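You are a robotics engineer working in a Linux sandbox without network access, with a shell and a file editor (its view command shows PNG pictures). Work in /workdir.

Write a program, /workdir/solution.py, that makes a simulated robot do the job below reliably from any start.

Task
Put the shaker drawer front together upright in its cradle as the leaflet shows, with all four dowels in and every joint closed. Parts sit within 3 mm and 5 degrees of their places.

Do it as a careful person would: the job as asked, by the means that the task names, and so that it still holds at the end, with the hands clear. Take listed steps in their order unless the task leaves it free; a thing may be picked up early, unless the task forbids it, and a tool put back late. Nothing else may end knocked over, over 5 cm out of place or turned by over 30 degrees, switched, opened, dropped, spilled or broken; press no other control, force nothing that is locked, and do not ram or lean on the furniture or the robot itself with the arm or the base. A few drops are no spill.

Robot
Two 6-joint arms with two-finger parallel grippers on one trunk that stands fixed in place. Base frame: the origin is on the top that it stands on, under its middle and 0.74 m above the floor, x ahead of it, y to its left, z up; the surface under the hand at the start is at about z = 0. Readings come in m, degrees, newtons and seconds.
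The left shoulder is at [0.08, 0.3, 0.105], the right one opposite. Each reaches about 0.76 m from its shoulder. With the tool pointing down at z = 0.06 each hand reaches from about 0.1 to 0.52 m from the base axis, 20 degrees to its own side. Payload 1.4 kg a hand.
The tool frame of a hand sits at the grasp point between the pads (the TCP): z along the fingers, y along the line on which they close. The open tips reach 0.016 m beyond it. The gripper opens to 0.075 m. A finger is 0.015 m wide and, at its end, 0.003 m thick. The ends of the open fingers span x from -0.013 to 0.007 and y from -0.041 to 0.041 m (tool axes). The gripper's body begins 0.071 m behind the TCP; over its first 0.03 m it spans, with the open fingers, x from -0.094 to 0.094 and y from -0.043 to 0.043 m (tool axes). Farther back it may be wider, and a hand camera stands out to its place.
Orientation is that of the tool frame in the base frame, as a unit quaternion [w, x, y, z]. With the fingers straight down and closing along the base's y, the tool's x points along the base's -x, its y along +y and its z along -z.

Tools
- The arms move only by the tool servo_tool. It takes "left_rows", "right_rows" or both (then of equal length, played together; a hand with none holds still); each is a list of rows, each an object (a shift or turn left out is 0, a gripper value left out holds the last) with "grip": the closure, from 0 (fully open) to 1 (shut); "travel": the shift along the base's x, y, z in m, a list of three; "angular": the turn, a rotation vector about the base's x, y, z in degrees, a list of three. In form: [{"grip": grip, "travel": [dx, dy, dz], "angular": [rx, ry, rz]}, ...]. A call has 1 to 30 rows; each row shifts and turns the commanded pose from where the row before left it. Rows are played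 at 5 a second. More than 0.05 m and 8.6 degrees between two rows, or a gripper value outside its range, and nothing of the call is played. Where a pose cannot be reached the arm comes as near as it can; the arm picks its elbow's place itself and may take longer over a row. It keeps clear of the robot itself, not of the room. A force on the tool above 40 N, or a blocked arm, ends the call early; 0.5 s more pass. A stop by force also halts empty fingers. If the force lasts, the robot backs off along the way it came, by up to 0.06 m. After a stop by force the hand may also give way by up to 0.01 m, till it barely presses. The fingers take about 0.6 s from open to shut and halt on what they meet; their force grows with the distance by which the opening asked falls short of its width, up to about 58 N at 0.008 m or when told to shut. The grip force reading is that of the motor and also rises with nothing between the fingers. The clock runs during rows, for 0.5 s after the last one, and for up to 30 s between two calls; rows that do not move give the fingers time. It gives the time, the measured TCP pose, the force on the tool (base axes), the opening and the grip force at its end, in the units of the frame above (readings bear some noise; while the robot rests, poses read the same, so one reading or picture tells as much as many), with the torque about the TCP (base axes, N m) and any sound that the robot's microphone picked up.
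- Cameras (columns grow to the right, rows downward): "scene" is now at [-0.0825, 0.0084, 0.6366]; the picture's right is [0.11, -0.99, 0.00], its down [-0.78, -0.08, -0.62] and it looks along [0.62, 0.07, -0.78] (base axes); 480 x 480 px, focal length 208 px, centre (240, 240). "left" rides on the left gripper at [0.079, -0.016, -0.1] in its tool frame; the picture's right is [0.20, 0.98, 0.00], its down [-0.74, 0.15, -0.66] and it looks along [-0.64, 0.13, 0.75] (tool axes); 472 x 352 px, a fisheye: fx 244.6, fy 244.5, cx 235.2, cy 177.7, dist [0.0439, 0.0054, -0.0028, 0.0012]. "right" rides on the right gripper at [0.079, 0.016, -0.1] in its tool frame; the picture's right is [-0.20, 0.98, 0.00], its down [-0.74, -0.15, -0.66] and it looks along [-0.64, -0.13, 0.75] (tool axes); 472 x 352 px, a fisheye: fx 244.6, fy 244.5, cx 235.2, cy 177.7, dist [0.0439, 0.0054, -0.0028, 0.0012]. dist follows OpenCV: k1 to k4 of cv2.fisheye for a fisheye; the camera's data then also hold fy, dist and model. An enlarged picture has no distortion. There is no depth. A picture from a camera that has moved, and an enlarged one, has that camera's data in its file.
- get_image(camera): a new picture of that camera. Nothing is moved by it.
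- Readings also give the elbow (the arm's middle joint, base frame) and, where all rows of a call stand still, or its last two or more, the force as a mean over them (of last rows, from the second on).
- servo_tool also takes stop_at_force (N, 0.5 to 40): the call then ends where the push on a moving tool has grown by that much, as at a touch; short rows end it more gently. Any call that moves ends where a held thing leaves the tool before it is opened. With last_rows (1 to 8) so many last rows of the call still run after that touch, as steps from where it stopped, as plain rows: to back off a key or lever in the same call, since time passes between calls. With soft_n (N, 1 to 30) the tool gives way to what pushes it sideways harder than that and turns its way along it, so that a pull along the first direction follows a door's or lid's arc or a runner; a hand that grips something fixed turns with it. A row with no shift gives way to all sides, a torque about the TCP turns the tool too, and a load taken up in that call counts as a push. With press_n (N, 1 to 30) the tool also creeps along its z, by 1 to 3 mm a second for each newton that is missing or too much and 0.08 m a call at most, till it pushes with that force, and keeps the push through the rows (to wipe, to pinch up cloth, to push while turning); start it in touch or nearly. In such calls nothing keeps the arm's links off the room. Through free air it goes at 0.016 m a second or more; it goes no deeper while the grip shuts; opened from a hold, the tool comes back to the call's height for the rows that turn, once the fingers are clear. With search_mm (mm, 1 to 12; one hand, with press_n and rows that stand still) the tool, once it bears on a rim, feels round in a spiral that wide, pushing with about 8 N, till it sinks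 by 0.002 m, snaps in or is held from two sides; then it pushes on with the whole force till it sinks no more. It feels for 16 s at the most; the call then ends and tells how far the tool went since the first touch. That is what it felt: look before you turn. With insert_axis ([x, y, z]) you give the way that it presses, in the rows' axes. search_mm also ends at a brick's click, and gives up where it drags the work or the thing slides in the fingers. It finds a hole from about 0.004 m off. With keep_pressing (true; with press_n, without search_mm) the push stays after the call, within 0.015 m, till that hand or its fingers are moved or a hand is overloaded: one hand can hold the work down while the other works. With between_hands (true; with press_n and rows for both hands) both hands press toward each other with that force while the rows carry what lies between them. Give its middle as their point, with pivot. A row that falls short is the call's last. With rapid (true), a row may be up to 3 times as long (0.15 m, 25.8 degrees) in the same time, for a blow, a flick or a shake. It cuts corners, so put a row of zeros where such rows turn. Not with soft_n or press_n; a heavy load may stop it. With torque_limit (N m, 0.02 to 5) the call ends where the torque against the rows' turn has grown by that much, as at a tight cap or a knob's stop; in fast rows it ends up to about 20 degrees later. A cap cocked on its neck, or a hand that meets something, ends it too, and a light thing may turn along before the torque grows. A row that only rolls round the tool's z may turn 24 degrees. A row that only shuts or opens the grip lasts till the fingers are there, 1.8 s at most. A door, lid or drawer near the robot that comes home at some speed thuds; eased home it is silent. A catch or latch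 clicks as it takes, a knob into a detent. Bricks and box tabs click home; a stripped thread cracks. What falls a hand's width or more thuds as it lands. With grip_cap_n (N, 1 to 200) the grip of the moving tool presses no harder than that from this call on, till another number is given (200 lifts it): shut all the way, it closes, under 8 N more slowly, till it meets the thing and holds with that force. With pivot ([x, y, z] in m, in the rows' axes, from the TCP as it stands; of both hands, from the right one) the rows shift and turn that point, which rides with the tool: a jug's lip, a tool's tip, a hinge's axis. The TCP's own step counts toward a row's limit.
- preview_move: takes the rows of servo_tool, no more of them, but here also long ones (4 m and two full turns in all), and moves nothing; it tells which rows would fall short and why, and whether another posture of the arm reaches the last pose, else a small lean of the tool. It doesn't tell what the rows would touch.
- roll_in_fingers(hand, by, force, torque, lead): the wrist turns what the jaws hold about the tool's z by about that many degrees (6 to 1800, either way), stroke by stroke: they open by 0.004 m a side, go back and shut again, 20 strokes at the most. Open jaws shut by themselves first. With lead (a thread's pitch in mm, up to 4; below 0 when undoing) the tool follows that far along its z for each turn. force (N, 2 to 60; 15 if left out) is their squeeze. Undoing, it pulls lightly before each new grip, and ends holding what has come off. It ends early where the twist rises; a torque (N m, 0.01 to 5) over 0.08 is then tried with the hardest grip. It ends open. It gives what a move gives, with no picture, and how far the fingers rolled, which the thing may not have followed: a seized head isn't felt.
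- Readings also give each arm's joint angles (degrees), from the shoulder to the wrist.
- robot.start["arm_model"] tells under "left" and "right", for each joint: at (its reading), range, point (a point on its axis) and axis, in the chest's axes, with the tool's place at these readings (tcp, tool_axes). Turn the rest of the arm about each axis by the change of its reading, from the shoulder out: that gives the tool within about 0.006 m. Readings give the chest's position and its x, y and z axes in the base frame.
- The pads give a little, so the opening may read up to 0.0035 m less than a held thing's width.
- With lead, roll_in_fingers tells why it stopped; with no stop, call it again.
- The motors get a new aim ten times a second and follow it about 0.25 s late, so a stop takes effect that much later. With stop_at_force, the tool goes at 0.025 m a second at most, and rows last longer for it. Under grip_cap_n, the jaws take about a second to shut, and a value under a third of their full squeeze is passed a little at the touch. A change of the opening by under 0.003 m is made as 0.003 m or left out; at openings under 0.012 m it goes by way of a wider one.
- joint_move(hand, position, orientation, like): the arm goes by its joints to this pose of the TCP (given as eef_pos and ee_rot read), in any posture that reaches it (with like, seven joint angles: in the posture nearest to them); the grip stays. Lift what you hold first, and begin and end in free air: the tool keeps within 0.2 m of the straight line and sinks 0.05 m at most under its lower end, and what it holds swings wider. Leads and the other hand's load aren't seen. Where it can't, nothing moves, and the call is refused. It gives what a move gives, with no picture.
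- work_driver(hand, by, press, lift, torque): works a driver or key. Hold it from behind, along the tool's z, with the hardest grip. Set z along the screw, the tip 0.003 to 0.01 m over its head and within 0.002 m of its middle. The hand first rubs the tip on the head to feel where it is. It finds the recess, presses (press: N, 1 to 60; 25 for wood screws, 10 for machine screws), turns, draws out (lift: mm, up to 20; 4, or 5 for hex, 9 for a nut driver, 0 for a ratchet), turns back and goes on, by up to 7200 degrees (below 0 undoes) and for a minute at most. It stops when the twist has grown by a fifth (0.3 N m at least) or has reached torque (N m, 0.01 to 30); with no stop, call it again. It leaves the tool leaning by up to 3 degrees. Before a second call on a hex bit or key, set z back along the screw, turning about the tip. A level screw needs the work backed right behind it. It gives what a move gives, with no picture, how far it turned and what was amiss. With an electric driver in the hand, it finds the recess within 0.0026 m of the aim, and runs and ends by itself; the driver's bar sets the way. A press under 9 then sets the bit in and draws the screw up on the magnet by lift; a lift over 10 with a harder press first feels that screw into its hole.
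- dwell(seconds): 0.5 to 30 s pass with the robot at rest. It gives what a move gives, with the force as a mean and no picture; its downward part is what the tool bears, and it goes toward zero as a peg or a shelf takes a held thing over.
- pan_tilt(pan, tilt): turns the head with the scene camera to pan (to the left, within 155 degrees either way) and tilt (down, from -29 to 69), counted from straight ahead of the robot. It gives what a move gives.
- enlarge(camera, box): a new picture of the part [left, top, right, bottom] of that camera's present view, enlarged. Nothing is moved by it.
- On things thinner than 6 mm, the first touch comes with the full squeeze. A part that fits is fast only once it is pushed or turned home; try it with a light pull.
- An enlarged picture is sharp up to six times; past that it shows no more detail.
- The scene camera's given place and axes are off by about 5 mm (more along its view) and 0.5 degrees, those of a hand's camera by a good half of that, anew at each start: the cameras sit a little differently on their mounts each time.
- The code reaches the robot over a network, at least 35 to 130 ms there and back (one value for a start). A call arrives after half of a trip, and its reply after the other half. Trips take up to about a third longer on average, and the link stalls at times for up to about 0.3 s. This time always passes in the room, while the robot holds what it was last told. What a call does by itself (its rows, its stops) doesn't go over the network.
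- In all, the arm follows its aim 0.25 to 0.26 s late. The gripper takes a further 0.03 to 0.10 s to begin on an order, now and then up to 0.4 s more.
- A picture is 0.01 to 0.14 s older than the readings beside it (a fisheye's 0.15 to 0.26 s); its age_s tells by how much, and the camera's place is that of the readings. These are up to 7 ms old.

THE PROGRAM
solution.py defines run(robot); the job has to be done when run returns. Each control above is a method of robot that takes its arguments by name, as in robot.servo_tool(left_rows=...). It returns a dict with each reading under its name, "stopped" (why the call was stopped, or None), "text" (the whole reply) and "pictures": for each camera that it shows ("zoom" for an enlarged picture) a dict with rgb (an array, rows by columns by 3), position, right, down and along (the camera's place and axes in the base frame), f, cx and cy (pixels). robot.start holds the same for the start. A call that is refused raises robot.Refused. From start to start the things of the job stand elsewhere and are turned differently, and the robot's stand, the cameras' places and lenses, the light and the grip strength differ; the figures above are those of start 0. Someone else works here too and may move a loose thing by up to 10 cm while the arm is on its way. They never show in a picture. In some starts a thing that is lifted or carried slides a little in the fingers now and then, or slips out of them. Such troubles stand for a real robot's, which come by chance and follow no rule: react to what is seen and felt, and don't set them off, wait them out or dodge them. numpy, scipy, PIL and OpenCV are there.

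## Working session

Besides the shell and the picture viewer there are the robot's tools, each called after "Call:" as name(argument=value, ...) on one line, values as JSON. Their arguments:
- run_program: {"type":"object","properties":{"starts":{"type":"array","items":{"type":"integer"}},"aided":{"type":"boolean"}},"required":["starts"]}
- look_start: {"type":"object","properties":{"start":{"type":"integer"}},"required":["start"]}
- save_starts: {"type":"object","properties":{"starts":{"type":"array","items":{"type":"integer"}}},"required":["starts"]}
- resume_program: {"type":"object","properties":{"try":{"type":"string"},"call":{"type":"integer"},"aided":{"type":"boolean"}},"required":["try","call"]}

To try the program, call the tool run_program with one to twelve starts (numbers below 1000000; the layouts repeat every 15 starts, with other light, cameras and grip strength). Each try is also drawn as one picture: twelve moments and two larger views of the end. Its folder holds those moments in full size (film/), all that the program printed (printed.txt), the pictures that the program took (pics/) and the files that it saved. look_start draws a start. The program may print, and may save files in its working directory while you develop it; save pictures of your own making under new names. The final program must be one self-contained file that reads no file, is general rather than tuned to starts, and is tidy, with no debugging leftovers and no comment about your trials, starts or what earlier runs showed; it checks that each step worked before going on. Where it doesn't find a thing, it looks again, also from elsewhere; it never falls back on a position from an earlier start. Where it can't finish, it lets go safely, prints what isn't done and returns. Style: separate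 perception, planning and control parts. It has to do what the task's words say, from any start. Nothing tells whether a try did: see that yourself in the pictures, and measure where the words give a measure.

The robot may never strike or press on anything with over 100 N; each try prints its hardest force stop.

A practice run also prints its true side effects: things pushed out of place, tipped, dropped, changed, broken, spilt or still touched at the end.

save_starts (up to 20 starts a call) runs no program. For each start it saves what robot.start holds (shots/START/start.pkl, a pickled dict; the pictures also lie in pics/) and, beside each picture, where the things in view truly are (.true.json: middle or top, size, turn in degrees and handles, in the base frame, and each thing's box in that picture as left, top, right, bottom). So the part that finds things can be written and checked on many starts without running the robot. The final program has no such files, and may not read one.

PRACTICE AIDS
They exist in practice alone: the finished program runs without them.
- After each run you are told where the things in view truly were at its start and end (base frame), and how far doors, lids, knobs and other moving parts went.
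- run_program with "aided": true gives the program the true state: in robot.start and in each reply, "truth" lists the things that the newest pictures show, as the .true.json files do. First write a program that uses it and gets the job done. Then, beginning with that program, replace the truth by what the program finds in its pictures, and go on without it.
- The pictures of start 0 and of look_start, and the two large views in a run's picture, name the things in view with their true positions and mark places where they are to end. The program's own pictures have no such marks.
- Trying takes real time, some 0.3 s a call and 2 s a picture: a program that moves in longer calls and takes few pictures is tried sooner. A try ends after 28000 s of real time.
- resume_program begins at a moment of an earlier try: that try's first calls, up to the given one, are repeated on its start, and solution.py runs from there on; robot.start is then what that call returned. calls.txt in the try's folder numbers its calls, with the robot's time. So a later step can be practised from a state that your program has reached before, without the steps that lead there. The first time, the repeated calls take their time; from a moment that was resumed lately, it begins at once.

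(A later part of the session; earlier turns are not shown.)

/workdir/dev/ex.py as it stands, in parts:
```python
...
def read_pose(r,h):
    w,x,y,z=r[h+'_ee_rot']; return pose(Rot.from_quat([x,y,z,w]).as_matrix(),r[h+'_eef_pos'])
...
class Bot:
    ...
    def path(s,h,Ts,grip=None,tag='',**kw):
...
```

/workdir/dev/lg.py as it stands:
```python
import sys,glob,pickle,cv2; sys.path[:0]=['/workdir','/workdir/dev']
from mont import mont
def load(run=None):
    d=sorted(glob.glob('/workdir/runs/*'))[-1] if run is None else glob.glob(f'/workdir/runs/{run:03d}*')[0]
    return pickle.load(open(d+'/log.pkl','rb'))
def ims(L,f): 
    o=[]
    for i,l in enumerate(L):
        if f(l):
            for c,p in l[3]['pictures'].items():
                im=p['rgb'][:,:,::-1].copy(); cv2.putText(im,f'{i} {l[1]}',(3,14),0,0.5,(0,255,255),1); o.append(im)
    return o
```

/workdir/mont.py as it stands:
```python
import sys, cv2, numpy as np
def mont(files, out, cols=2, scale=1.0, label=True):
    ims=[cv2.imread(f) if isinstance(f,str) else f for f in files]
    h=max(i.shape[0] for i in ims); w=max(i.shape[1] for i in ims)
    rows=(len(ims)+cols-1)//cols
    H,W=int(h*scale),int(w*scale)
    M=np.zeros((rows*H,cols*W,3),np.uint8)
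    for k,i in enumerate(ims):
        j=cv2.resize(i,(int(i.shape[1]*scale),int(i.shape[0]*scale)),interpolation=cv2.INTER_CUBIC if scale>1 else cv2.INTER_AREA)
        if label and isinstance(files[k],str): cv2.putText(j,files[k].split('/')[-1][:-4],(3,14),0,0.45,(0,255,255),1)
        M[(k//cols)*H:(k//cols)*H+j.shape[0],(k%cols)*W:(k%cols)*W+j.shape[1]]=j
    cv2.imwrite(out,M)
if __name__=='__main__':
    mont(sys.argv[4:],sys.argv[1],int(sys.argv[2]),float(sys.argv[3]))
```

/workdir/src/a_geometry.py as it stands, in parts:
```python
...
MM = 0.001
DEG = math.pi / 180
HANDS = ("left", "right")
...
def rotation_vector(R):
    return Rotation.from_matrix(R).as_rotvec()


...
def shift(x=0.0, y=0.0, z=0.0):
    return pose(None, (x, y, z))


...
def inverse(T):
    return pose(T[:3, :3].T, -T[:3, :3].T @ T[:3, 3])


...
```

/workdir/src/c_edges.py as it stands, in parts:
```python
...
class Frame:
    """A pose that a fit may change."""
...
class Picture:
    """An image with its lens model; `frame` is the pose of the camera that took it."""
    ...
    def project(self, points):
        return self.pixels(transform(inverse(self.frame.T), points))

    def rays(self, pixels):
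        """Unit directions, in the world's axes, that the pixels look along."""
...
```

View /workdir/view/a.png

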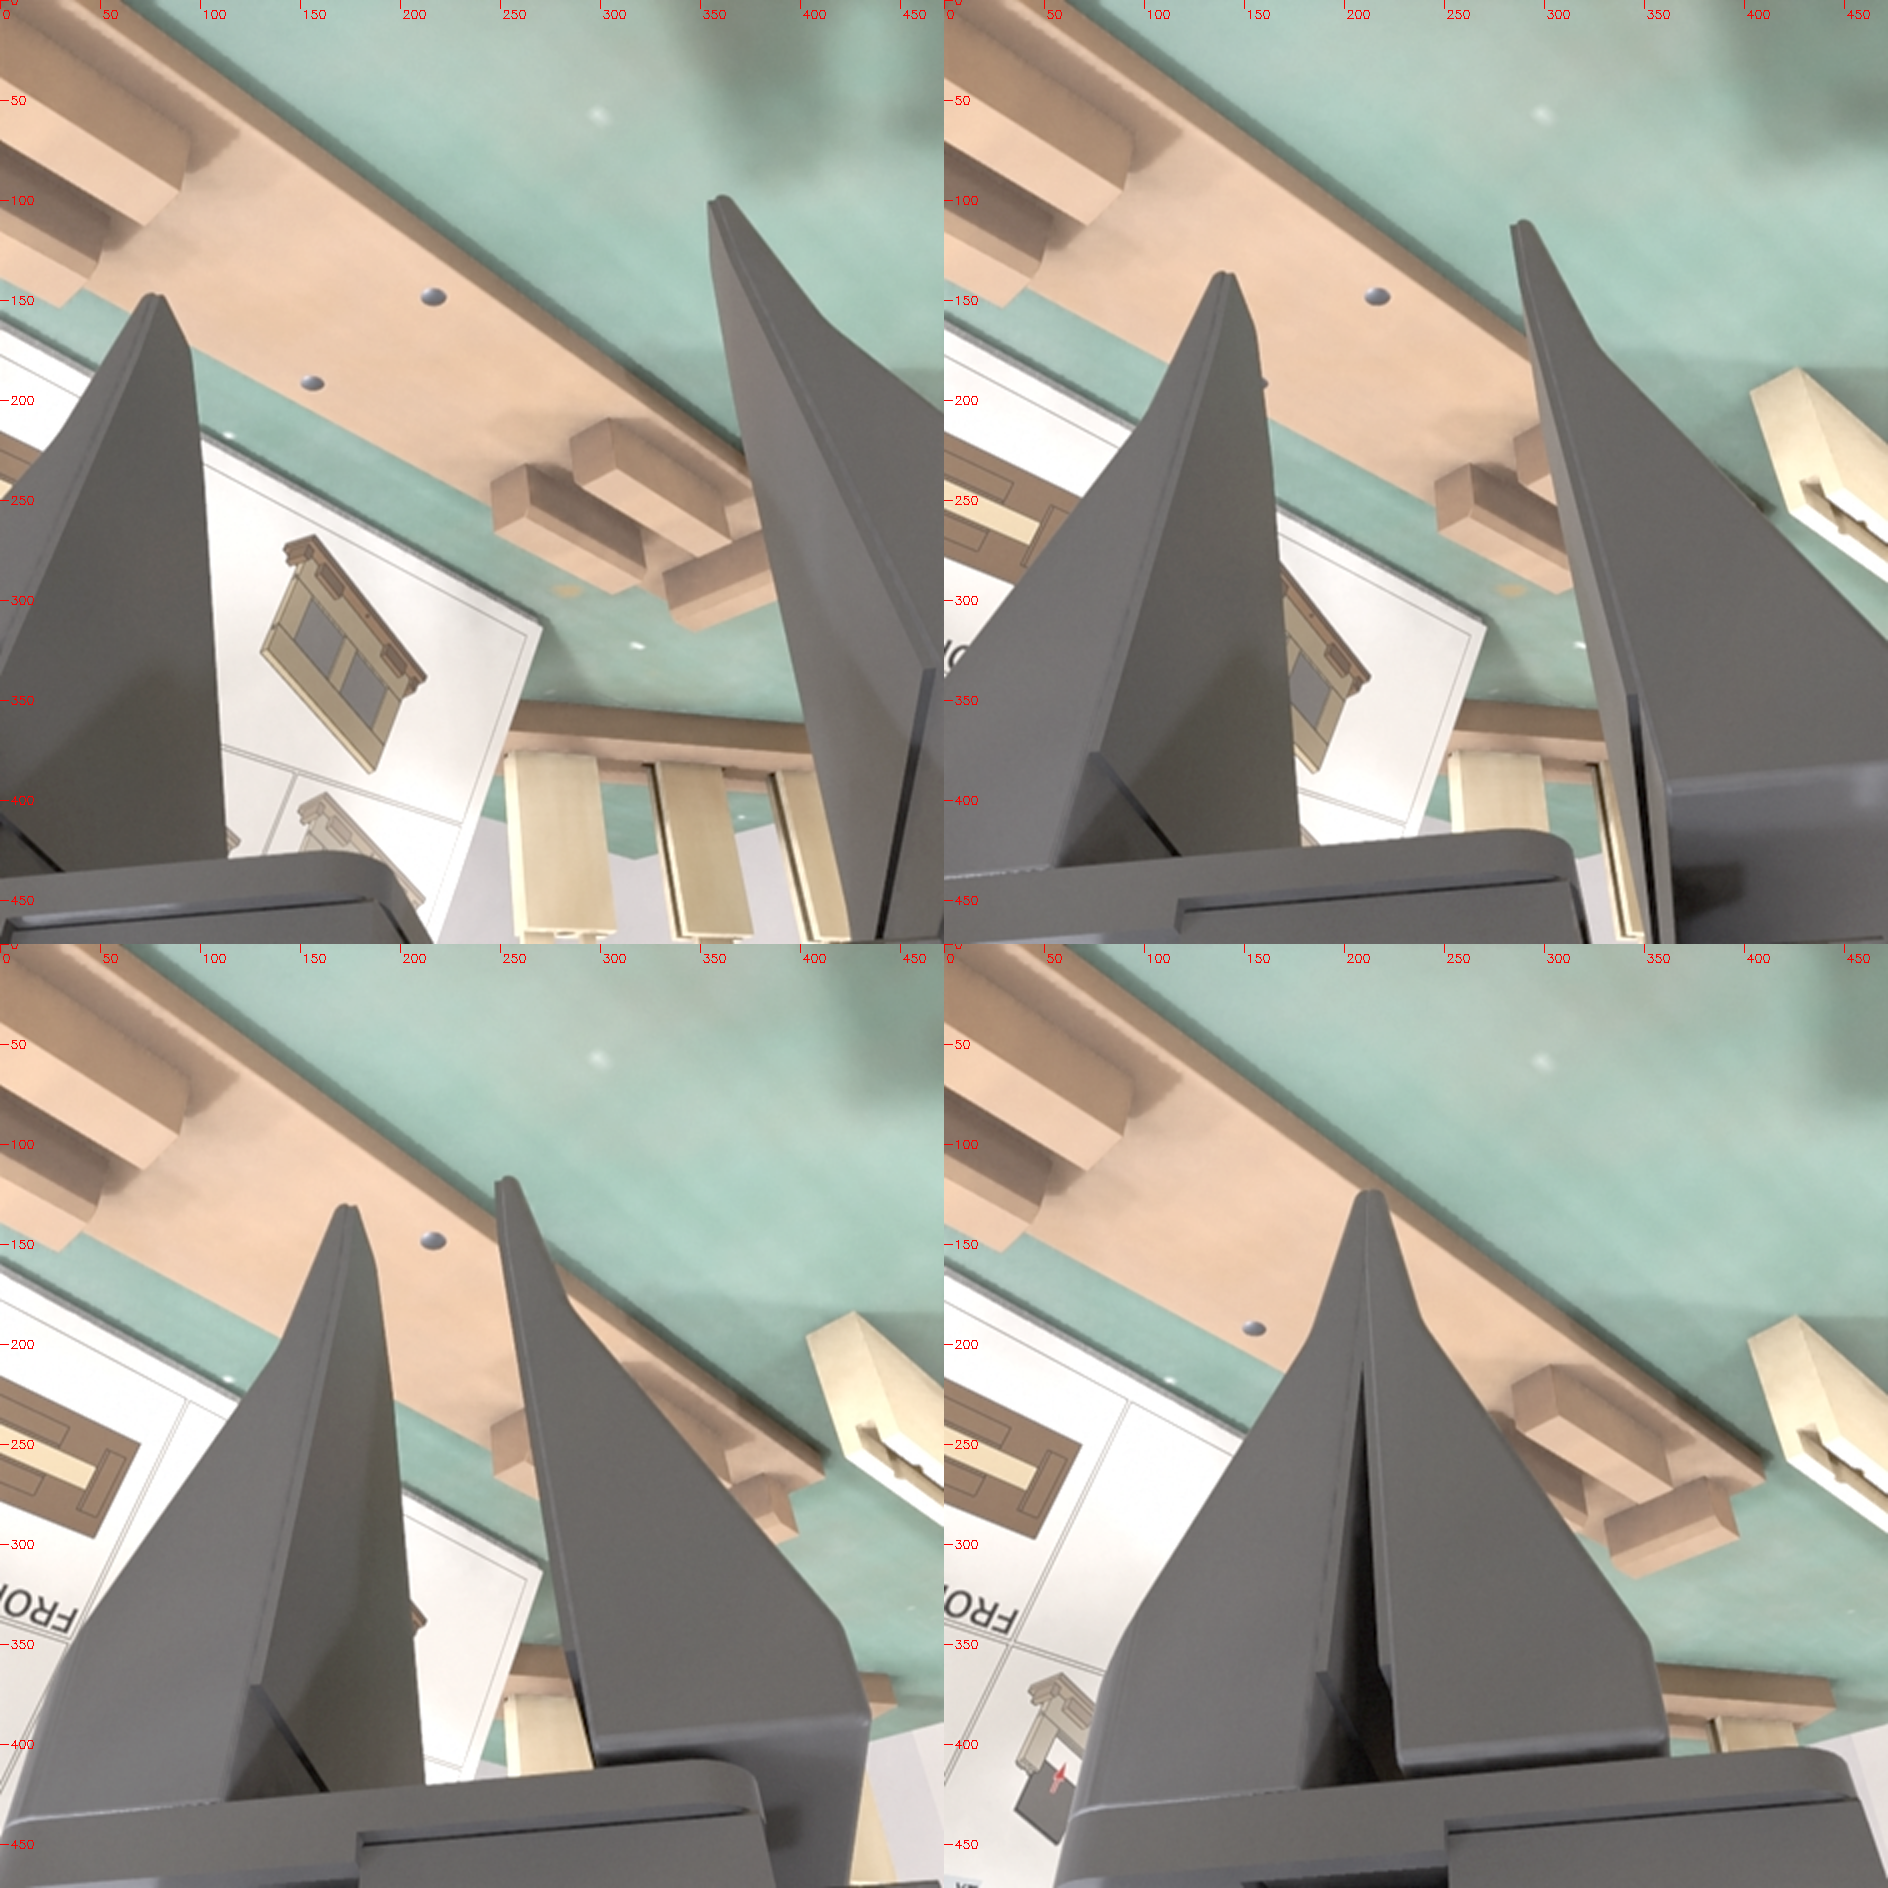

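```bash
cd /workdir/dev; cat > fing.py <<'E'
import sys; sys.path[:0]=['/workdir/dev','/workdir/src','/workdir']
import pickle,glob,numpy as np,ex
from c_edges import *
from lg import load
from scipy.optimize import least_squares
np.set_printoptions(suppress=True,precision=4,linewidth=200)
for h in HANDS:
    A=[]
    for f in sorted(glob.glob('/workdir/shots/*/start.pkl')):
        s=pickle.load(open(f,'rb')); p=s['pictures'][h]
        T=inverse(ex.read_pose(s,h))@Picture(p).given; A.append(np.r_[T[:3,3]*1000,rotation_vector(T[:3,:3])/DEG,p['f'],p['fy'],p['cx'],p['cy']])
    A=np.array(A); print(h,A.mean(0),'\n',A.std(0))
L=load(7); p=L[7][3]['pictures']['zoom']; pic=Picture(p); tc=inverse(ex.read_pose(L[7][4],'right'))@pic.given
F={'tip':[(37.5,-1,161,295),(37.5,1,708,201),(19,-1,289,273),(19,1,566,226),(9.5,-1,355,263),(9.5,1,495,238),(0,1,424,249)],
'tipo':[(37.5,-1,146,295),(37.5,1,728,197),(19,-1,273,274),(19,1,586,221),(9.5,-1,340,263),(9.5,1,514,234)],
'far':[(37.5,-1,191,347),(37.5,1,711,265),(19,-1,312,330),(9.5,-1,377,326)],
'kink':[(37.5,-1,55,440),(37.5,1,828,320),(19,-1,204,405),(19,1,657,348),(9.5,-1,280,401),(9.5,1,572,361),(0,-1,368,391),(0,1,481,381)],
'padend':[(37.5,1,922,670),(19,-1,155,752),(19,1,684,694),(9.5,-1,260,740),(9.5,1,566,707)],
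'shoulder':[(9.5,-1,66,706),(9.5,1,840,676),(0,-1,178,704),(0,1,706,696)],
'baseo':[(9.5,1,871,774),(0,1,724,792)],'basei':[(19,1,724,790),(9.5,1,596,805),(0,1,458,822)]}
def res(x):
    pic.frame.T=shift(y=x[-1]*MM)@tc; r=[]
    for k,v in enumerate(F.values()):
        for op,s,u,w in v:
            X=np.array([x[3*k],s*(x[3*k+1]+op),x[3*k+2]])*MM; r+=list(pic.project(X[None])[0]-np.array([u,w])/2)
    return np.r_[r,x[-1]*.1]
r=least_squares(res,np.zeros(3*len(F)+1))
for k,n in enumerate(F): print(n,r.x[3*k:3*k+3].round(1))
print(r.x[-1],r.fun.round(1))
E
python fing.py
```

```text
left [  78.7624  -16.2482 -100.5619  -34.3387  -27.9669   74.7163  244.6     244.5     235.2     177.7   ] 
 [0.8436 0.847  0.2795 0.072  0.0611 0.0526 0.     0.     0.     0.    ]
right [  78.7048   16.2166 -100.6106  -29.5135  -36.2476   96.7803  244.6     244.5     235.2     177.7   ] 
 [0.4469 0.4526 0.1995 0.0788 0.0633 0.0711 0.     0.     0.     0.    ]
tip [ 3.2 -0.2  9.8]
tipo [ 2.8  2.3 10.8]
far [-7.8 -0.2 10.7]
kink [  3.1   7.1 -16. ]
padend [  3.5   3.1 -57.9]
shoulder [ -3.8  25.3 -51.5]
baseo [  9.8  23.2 -68.7]
basei [  6.3   4.6 -67.3]
2.881525944944764 [ -0.3  -0.1   1.4   0.1   0.3  -0.    0.3  -0.1   1.3  -0.8  -0.2   0.   -0.1   0.5   0.    0.5   0.8  -0.2   0.3   0.1  -0.2   0.    0.4  -0.1  -0.1  -0.4  -0.2   1.8   0.9   0.5   0.6   0.3   0.4
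  -2.9   0.8  -1.   -0.5   0.3  -0.1   5.3  -1.7  -0.5   0.8   1.3  -2.2  -0.5  -3.3   0.2   1.2  -4.1   3.2  -0.6   0.8  -0.6  -0.1   0.4   1.8  -0.3  -1.    0.3   4.7  15.8  -8.2 -10.2  -4.6  11.6
   3.2 -14.1   0.1   1.   -0.1  -1.1   1.3   1.6  -2.5   0.4   1.1  -2.    0.3]
```

```bash
cd /workdir/dev; cat > t.py <<'E'
from lg import *
import numpy as np, ex
np.set_printoptions(suppress=True,precision=2,linewidth=220)
import pickle
st=pickle.load(open('/workdir/shots/1/start.pkl','rb'))
for run in (5,6):
  try: L=load(run)
  except Exception as e: print(e); continue
  for i,l in enumerate(L):
    if l[0] in('servo_tool','dwell'):
        for h in('left','right'):
            if h+'_rows' in l[2] or l[0]=='dwell' and h=='right':
                k=ex.Kin(st['arm_model'][h],np.array([0,0,.105])); qc=k.ik(l[5][h]); T=ex.read_pose(l[4],h); q=k.ik(T)
                if qc is None or q is None: continue
                print(run,i,l[0][:5],h[0],l[1][:6],'qc',np.degrees(qc).round(1),'q-qc',np.degrees(q-qc),'dp',(T[:3,3]-l[5][h][:3,3])*1000,'F',l[4][h+'_force'])
E
python t.py | head -120
```

```text
[Errno 2] No such file or directory: '/workdir/runs/005_start1/log.pkl'
6 0 servo l  qc [-32.2  -1.7  99.3  72.5  83.7 -31.5] q-qc [-0.19  0.14  0.37 -0.18  0.04 -0.32] dp [-1.   0.8 -2.2] F [7.5, 1.8, 4.7]
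6 1 servo l  qc [-66.4  -0.6  80.2  65.4  89.7  -0.4] q-qc [ 0.09 -0.14  0.01  0.64 -0.19 -0.47] dp [-0.5 -2.9 -0.4] F [1.8, 1.7, 0.0]
6 2 servo r  qc [ 0.5 15.5 78.3 75.9 89.7  0.2] q-qc [-0.11  0.22  0.18 -0.22 -0.14  0.17] dp [ 0.5 -0.1 -2. ] F [5.7, 0.2, 3.6]
6 3 servo r  qc [-66.4  -0.6  80.2  65.4  89.7  -0.4] q-qc [ 0.73  0.23 -0.35  0.28  0.36  0.4 ] dp [3.5 1.3 0.2] F [2.0, -8.1, 7.2]
6 14 servo l  qc [-26.8  -8.9  99.8  54.2  91.9   2.7] q-qc [ 0.32  0.03  0.27 -0.11  0.17  0.41] dp [ 0.5 -1.6 -1.6] F [2.0, 2.9, 3.1]
6 15 servo l stileA qc [-28.4  19.8  73.8  51.7  88.   -2.8] q-qc [-0.01 -0.88  1.01 -0.15  0.22  0.23] dp [-3.47 -1.29  0.84] F [0.5, -0.8, 0.6]
6 18 servo l muntin qc [-19.5  22.8  69.5  53.2  84.6  -7.8] q-qc [-0.21 -0.94  1.43 -0.69  0.41  0.14] dp [-3.56  1.72 -0.16] F [-9.3, -2.6, -5.7]
6 21 servo l stileB qc [-8.4 28.7 61.  55.5 90.9  1.3] q-qc [-0.09 -1.02  1.3  -0.63  0.13 -0.15] dp [-2.66  0.92  1.64] F [-7.2, -1.1, -4.1]
6 24 servo l stileB qc [-14.3  31.8  56.3  60.1  70.2 -28.7] q-qc [ 0.09 -0.61  0.85 -0.64  0.39  0.13] dp [-0.58  0.14  0.95] F [-12.0, -4.1, -7.8]
6 27 servo l holder qc [-27.   17.6  70.4  67.4  72.6 -33.2] q-qc [-0.01  0.56 -0.31 -0.43 -0.33 -0.01] dp [ 3.44  0.8  -1.49] F [-3.9, -3.6, -4.9]
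6 30 servo l  qc [ -0.  -22.5 107.5  65.   90.   -0. ] q-qc [-0.   -0.03 -0.03  0.4   0.22 -0.06] dp [-1.6  0.7 -0.3] F [3.6, 0.4, 4.9]
6 31 servo l railen qc [17.5  8.7 98.9 72.5 90.  -2.5] q-qc [ 0.19 -0.09  0.23 -0.53  0.02  0.73] dp [ 0.73 -1.66 -0.83] F [-8.4, 1.4, -3.3]
6 34 servo l railen qc [ 26.9  -1.4 108.7  70.6  85.7 -63. ] q-qc [-0.04  0.05 -0.06  0.27  0.19  0.51] dp [-0.85  1.07  0.18] F [-0.4, 1.7, 0.1]
6 37 servo l railen qc [ 17.2 -10.  113.9  62.8  96.7  26.4] q-qc [ 0.34  0.2  -0.17  0.38 -0.08 -0.38] dp [-1.35 -1.04 -0.08] F [7.2, -1.6, 3.0]
6 40 servo l  qc [ 10.6 -13.7 108.4  66.4  83.5 -18.3] q-qc [-0.02  0.09  0.13 -0.16  0.16  0.29] dp [ 0.3  0.3 -0.9] F [3.2, -1.6, 2.8]
6 41 servo l cradle qc [14.7 24.8 78.5 76.9 90.  14.7] q-qc [ 0.25 -0.1  -0.28  0.13 -0.29  0.25] dp [-0.03 -2.56  1.75] F [-7.3, 3.3, -4.4]
6 44 servo l cradle qc [ 21.1  24.5  78.9  76.8  90.1 -23.9] q-qc [-0.32  0.08  0.08  0.14 -0.06  0.12] dp [-0.39  1.89 -0.65] F [-7.5, 2.0, -2.1]
6 47 servo l cradle qc [ 26.   18.   87.8  74.2  90.2 -64. ] q-qc [-0.23  0.26 -0.13  0.15 -0.15  0.17] dp [ 0.04  0.93 -0.95] F [3.3, -1.3, 1.4]
6 50 servo l cradle qc [ 23.   13.2  84.7  74.1  71.8 -65.8] q-qc [ 0.27 -0.21  0.78 -0.43  0.34  0.22] dp [-1.68 -0.04 -2.43] F [0.0, 1.0, -0.4]
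6 53 servo l cradle qc [ 30.9   3.6  87.5  71.4  80.5 -27.7] q-qc [-0.13  0.39 -0.18  0.18 -0.17 -0.29] dp [ 0.59  0.14 -1.24] F [1.5, 0.8, -0.4]
6 56 servo l cradle qc [40.5  1.7 89.8 69.  93.5  9.9] q-qc [ 0.04  0.42 -0.45  0.45 -0.02 -0.15] dp [-0.04 -0.21 -0.24] F [6.7, -3.6, 4.9]
6 59 servo l cradle qc [ 25.   12.3  82.4  71.7  63.2 -61.8] q-qc [-0.09 -0.09  0.2  -0.34  0.01 -0.03] dp [ 0.9   0.22 -0.22] F [-10.2, 1.4, -6.7]
6 62 servo l cradle qc [50.7 30.4 71.8 53.1 92.4  5.2] q-qc [ 0.11 -0.22  0.75 -0.19 -0.02 -0.13] dp [-2.07  1.17 -2.17] F [-7.5, 9.7, -4.1]
6 65 servo l cradle qc [ 26.2  21.1  73.1  84.2  75.3 -83.6] q-qc [ 0.22  0.26 -0.01 -0.7   0.18  0.57] dp [ 2.09 -2.08 -1.48] F [7.5, -4.2, 4.0]
6 68 servo l cradle qc [32.1  2.1 87.1 78.2 97.8 31.3] q-qc [-0.3   0.37 -0.22  0.25 -0.23 -0.48] dp [ 0.61  1.   -0.84] F [7.4, -5.0, 5.8]
6 71 servo l  qc [ -9.7 -14.5  99.4  60.1  90.2   0.2] q-qc [ 0.33  1.03 -0.88  0.26  0.44  0.29] dp [ 3.3 -0.1 -0.2] F [0.9, -1.4, 0.9]
6 72 servo l  qc [-66.4  -0.6  80.2  65.4  89.7  -0.4] q-qc [ 0.06 -0.26  0.49 -0.5  -0.01 -0.09] dp [ 0.4  0.1 -0.5] F [2.5, 4.8, 4.2]
6 73 servo r  qc [  0.  -22.5 107.5  65.   90.    0. ] q-qc [ 0.39 -0.37  0.4  -0.16  0.    0.51] dp [-1.   2.  -0.6] F [3.6, -2.0, 5.3]
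6 74 servo r dowel qc [ -4.2 -15.1 125.1  50.2  88.6  -4. ] q-qc [ 0.41  0.14 -0.05 -0.35  0.16  0.62] dp [ 1.78  1.62 -0.04] F [2.4, 0.4, 2.9]
6 77 servo r dowel2 qc [ -2.7  -6.8 117.4  62.4  76.8 -61.9] q-qc [-0.11 -0.06  0.36 -0.44  0.04  0.25] dp [-0.02 -0.51 -1.32] F [-0.8, 0.0, 0.3]
6 80 servo r  qc [  0.  -22.5 107.5  65.   90.    0. ] q-qc [ 0.1   0.15  0.25 -0.2  -0.12 -0.1 ] dp [ 0.4  0.7 -1.7] F [3.2, -1.9, 2.8]
6 81 servo r panel qc [ 4.1 19.5 62.6 78.  91.4  3.8] q-qc [ 0.22 -0.01  0.49 -0.75 -0.13  0.24] dp [ 1.71  2.16 -1.79] F [-11.2, -2.3, -8.1]
6 84 servo r panel2 qc [-12.6  11.8  74.3  74.6  66.7 -48.6] q-qc [ 0.17  0.38 -0.43  0.22  0.16  0.42] dp [ 0.8   0.66 -0.41] F [-2.3, 2.0, -2.1]
6 87 servo r  qc [ 32.4 -13.5 101.5  62.   91.2   2.1] q-qc [-0.53  0.27 -0.2   0.18 -0.6  -0.48] dp [ 0.9 -0.9 -0.4] F [4.8, 0.3, 4.2]
6 88 servo r cradle qc [30.6 36.9 59.9 83.3 89.9 30.6] q-qc [ 0.32  0.17 -0.51 -0.1   0.13  0.09] dp [0.92 2.75 0.69] F [6.0, 2.8, 2.1]
6 91 servo r cradle qc [36.  39.7 55.3 85.1 90.  -9. ] q-qc [-0.19  0.2  -0.7   0.26 -0.1   0.29] dp [1.53 0.12 1.39] F [-3.0, -1.1, -1.1]
6 94 servo r cradle qc [ 38.5  29.2  71.2  76.6  86.2 -51.4] q-qc [-0.22  0.49 -0.29  0.15  0.18  0.17] dp [ 1.45 -1.3  -1.81] F [7.6, 5.4, 2.3]
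6 97 servo r cradle qc [ 38.9  26.4  67.2  73.7  74.6 -49.4] q-qc [-0.31  0.97 -0.56  0.7   0.21 -0.07] dp [ 1.57 -2.43 -4.27] F [-3.9, -1.9, -4.4]
6 100 servo r cradle qc [ 46.7  20.5  67.1  72.9  85.5 -12.5] q-qc [-0.27  0.31  0.13 -0.31 -0.28 -0.02] dp [ 1.69  0.23 -2.47] F [2.0, -0.3, -2.7]
6 103 servo r cradle qc [54.4 23.  63.5 75.2 98.1 23.1] q-qc [-0.08 -0.44  0.39 -0.48 -0.08 -0.01] dp [0.42 0.04 1.33] F [4.7, 5.7, 5.2]
6 106 servo r cradle qc [ 38.3  22.7  69.3  68.4  67.  -47.7] q-qc [ 0.23  0.02  0.29 -0.31  0.21  0.61] dp [-0.91  1.01 -1.51] F [7.8, 4.2, 5.5]
6 109 servo r cradle qc [57.4 30.8 69.4 44.9 88.5 -2.2] q-qc [-0.19 -0.6   0.43  0.18 -0.25 -0.12] dp [-0.47 -2.63  2.15] F [-7.6, -11.4, -5.9]
6 112 servo r cradle qc [ 37.2  34.9  53.6  85.4  71.  -71.8] q-qc [ 0.15 -0.13  0.56 -0.83  0.15  0.62] dp [ 0.43  1.4  -1.47] F [-0.9, 0.0, -0.9]
6 115 servo r cradle qc [ 48.4  21.6  63.1  85.3 101.1  47.5] q-qc [-0.11  0.71 -0.63  0.29 -0.08  0.05] dp [ 1.37  0.91 -1.64] F [-4.0, -6.5, -5.3]
```

```bash
cd /workdir/dev; cat > fing2.py <<'E'
import sys; sys.path[:0]=['/workdir/dev','/workdir/src','/workdir']
import pickle,glob,numpy as np,ex
from c_edges import *
from lg import load
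from mont import mont
from scipy.optimize import least_squares
np.set_printoptions(suppress=True,precision=2,linewidth=200)
L=load(7)
tc=inverse(ex.read_pose(L[7][4],'right'))@Picture(L[7][3]['pictures']['zoom']).given
P=[]
for i in (6,7,10,11,14,15,18,19,22,23):
    p=Picture(list(L[i][3]['pictures'].values())[0],Frame(shift(y=2.9*MM)@tc)); P.append((p,L[i][4]['right_grip_width']*500))
p=P[1][0]
for u,v in((191,347),(201,440),(213,650),(226,858)):
    d=p.rays(np.array([[u,v]])/2)[0]; o=p.frame.T[:3,3]
    print([ ((o+d*(-(37.5+e)*MM-o[1])/d[1])*1000).round(1) for e in(0,2)])
for u,v in((711,265),(746,460),(800,700),(850,935)):
    d=p.rays(np.array([[u,v]])/2)[0]; o=p.frame.T[:3,3]
    print([ ((o+d*((37.5+e)*MM-o[1])/d[1])*1000).round(1) for e in(0,2)])
p=P[5][0]
for u,v in((377,326),(394,450),(411,650),(426,840)):
    d=p.rays(np.array([[u,v]])/2)[0]; o=p.frame.T[:3,3]
    print([ ((o+d*(-(9.5+e)*MM-o[1])/d[1])*1000).round(1) for e in(0,2)])
E
python fing2.py
```

```text
[array([ -7.9, -37.5,  11.7]), array([-11. , -39.5,  15.7])]
[array([-17.2, -37.5,   1.7]), array([-20.6, -39.5,   5.3])]
[array([-34.1, -37.5, -22.3]), array([-38.1, -39.5, -19.5])]
[array([-49.6, -37.5, -43.6]), array([-54.2, -39.5, -41.6])]
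[array([-9.3, 37.5, 13. ]), array([-18.6,  39.5,  25. ])]
[array([-26.7,  37.5,  -7.7]), array([-37.8,  39.5,   2.1])]
[array([-38.4,  37.5, -36.1]), array([-50.7,  39.5, -29.3])]
[array([-49.7,  37.5, -58.1]), array([-63.2,  39.5, -53.6])]
[array([-8.2, -9.5,  9.9]), array([-14.4, -11.5,  17.8])]
[array([-20.5,  -9.5,  -2.6]), array([-27.6, -11.5,   4.4])]
[array([-33.9,  -9.5, -26. ]), array([-41.9, -11.5, -20.7])]
[array([-44.5,  -9.5, -45.9]), array([-53.3, -11.5, -42. ])]
```

```bash
cd /workdir; python - <<'E'
import pickle,numpy as np,json
s=pickle.load(open('shots/1/start.pkl','rb'))
print(s.keys())
for h in('left','right'):
    for k,v in s['arm_model'][h].items(): print(h,k,v)
print({k:v for k,v in s['arm_model'].items() if k not in('left','right')})
print(s['chest position'],s['chest axes'])
for S in (0,3,7,9):
    s=pickle.load(open(f'shots/{S}/start.pkl','rb')); print(s['chest position'],s['arm_model']['left']['point'][:2],s['arm_model']['left']['at'],s['pictures']['scene']['position'],s['head pan, tilt'])
E
python mont.py view/a.png 5 0.8 $(for i in $(seq 0 14); do ls shots/$i/pics/*scene.png; done)
```

```text
dict_keys(['stopped', 'text', 'clock', 'left_eef_pos', 'left_ee_rot', 'left_force', 'left_ft_torque', 'left_grip_width', 'left_gripper_force', 'left_joint angles', 'left_elbow', 'right_eef_pos', 'right_ee_rot', 'right_force', 'right_ft_torque', 'right_grip_width', 'right_gripper_force', 'right_joint angles', 'right_elbow', 'chest position', 'chest axes', 'head pan, tilt', 'pictures', 'arm_model'])
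left at [-28.7, 7.55, 0.0, 99.71, 73.01, 90.06, -28.5]
left range [[-148.0, 173.0], [-88.0, 118.0], [0.0, 0.0], [2.0, 175.0], [-88.0, 88.0], [2.0, 178.0], [-118.0, 118.0]]
left point [[0.06, 0.3, -0.0409], [0.0776, 0.3096, 0.0], [0.0776, 0.3096, 0.0], [0.108, 0.3262, 0.2617], [0.3288, 0.4471, 0.2463], [0.3632, 0.4659, 0.1721], [0.3283, 0.4469, 0.137]]
left axis [[0.0, 0.0, -1.0], [-0.4802, 0.8772, 0.0], [0.0, 0.0, 0.0], [-0.4802, 0.8772, 0.0], [-0.4802, 0.8772, 0.0], [0.8772, 0.4802, -0.0049], [0.0048, 0.0014, 1.0]]
left slides [False, False, False, False, False, False, False]
left tcp [0.2837, 0.4466, 0.0062]
left tool_axes [[-1.0, -0.0034, 0.0048], [-0.0034, 1.0, -0.0014], [-0.0048, -0.0014, -1.0]]
right at [0.41, 26.56, 0.0, 73.42, 81.73, 89.59, 0.26]
right range [[-148.0, 173.0], [-88.0, 118.0], [0.0, 0.0], [2.0, 175.0], [-88.0, 88.0], [2.0, 178.0], [-118.0, 118.0]]
right point [[0.06, -0.3, -0.0409], [0.08, -0.2998, 0.0], [0.08, -0.2998, 0.0], [0.198, -0.299, 0.2362], [0.4497, -0.2972, 0.2528], [0.487, -0.297, 0.1777], [0.4465, -0.297, 0.1436]]
right axis [[0.0, 0.0, 1.0], [-0.0071, 1.0, 0.0], [0.0, 0.0, 0.0], [-0.0071, 1.0, 0.0], [-0.0071, 1.0, 0.0], [-0.9995, -0.0071, 0.0298], [-0.0298, 0.007, -0.9995]]
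right slides [False, False, False, False, False, False, False]
right tcp [0.3986, -0.2962, 0.014]
right tool_axes [[-0.9996, -0.0026, 0.0298], [-0.0024, 1.0, 0.007], [-0.0298, 0.007, -0.9995]]
{}
[-0.0002, 0.0, 0.1049] [[1.0, 0.0, 0.0], [0.0, 1.0, 0.0], [0.0, 0.0, 1.0]]
[0.0001, 0.0001, 0.1048] [[0.06, 0.3, -0.0409], [0.08, 0.2998, 0.0]] [0.39, 25.51, 0.0, 76.14, 80.71, 89.62, 0.43] [-0.0825  0.0084  0.6366] [6.2, 51.4]
[-0.0001, 0.0, 0.105] [[0.06, 0.3, -0.0409], [0.08, 0.2998, 0.0]] [0.41, 25.79, 0.0, 73.7, 81.66, 89.68, 0.46] [-0.0944 -0.0226  0.6265] [-19.0, 59.1]
[0.0002, 0.0001, 0.1049] [[0.06, 0.3, -0.0409], [0.08, 0.2998, 0.0]] [0.37, 25.62, 0.0, 75.62, 79.53, 89.76, 0.43] [-0.0937 -0.0225  0.6271] [-18.8, 58.7]
[0.0001, -0.0, 0.105] [[0.06, 0.3, -0.0409], [0.0776, 0.3094, 0.0]] [-28.16, 7.53, 0.0, 97.42, 75.41, 90.27, -27.97] [-0.0886  0.0145  0.6301] [11.5, 56.2]
```

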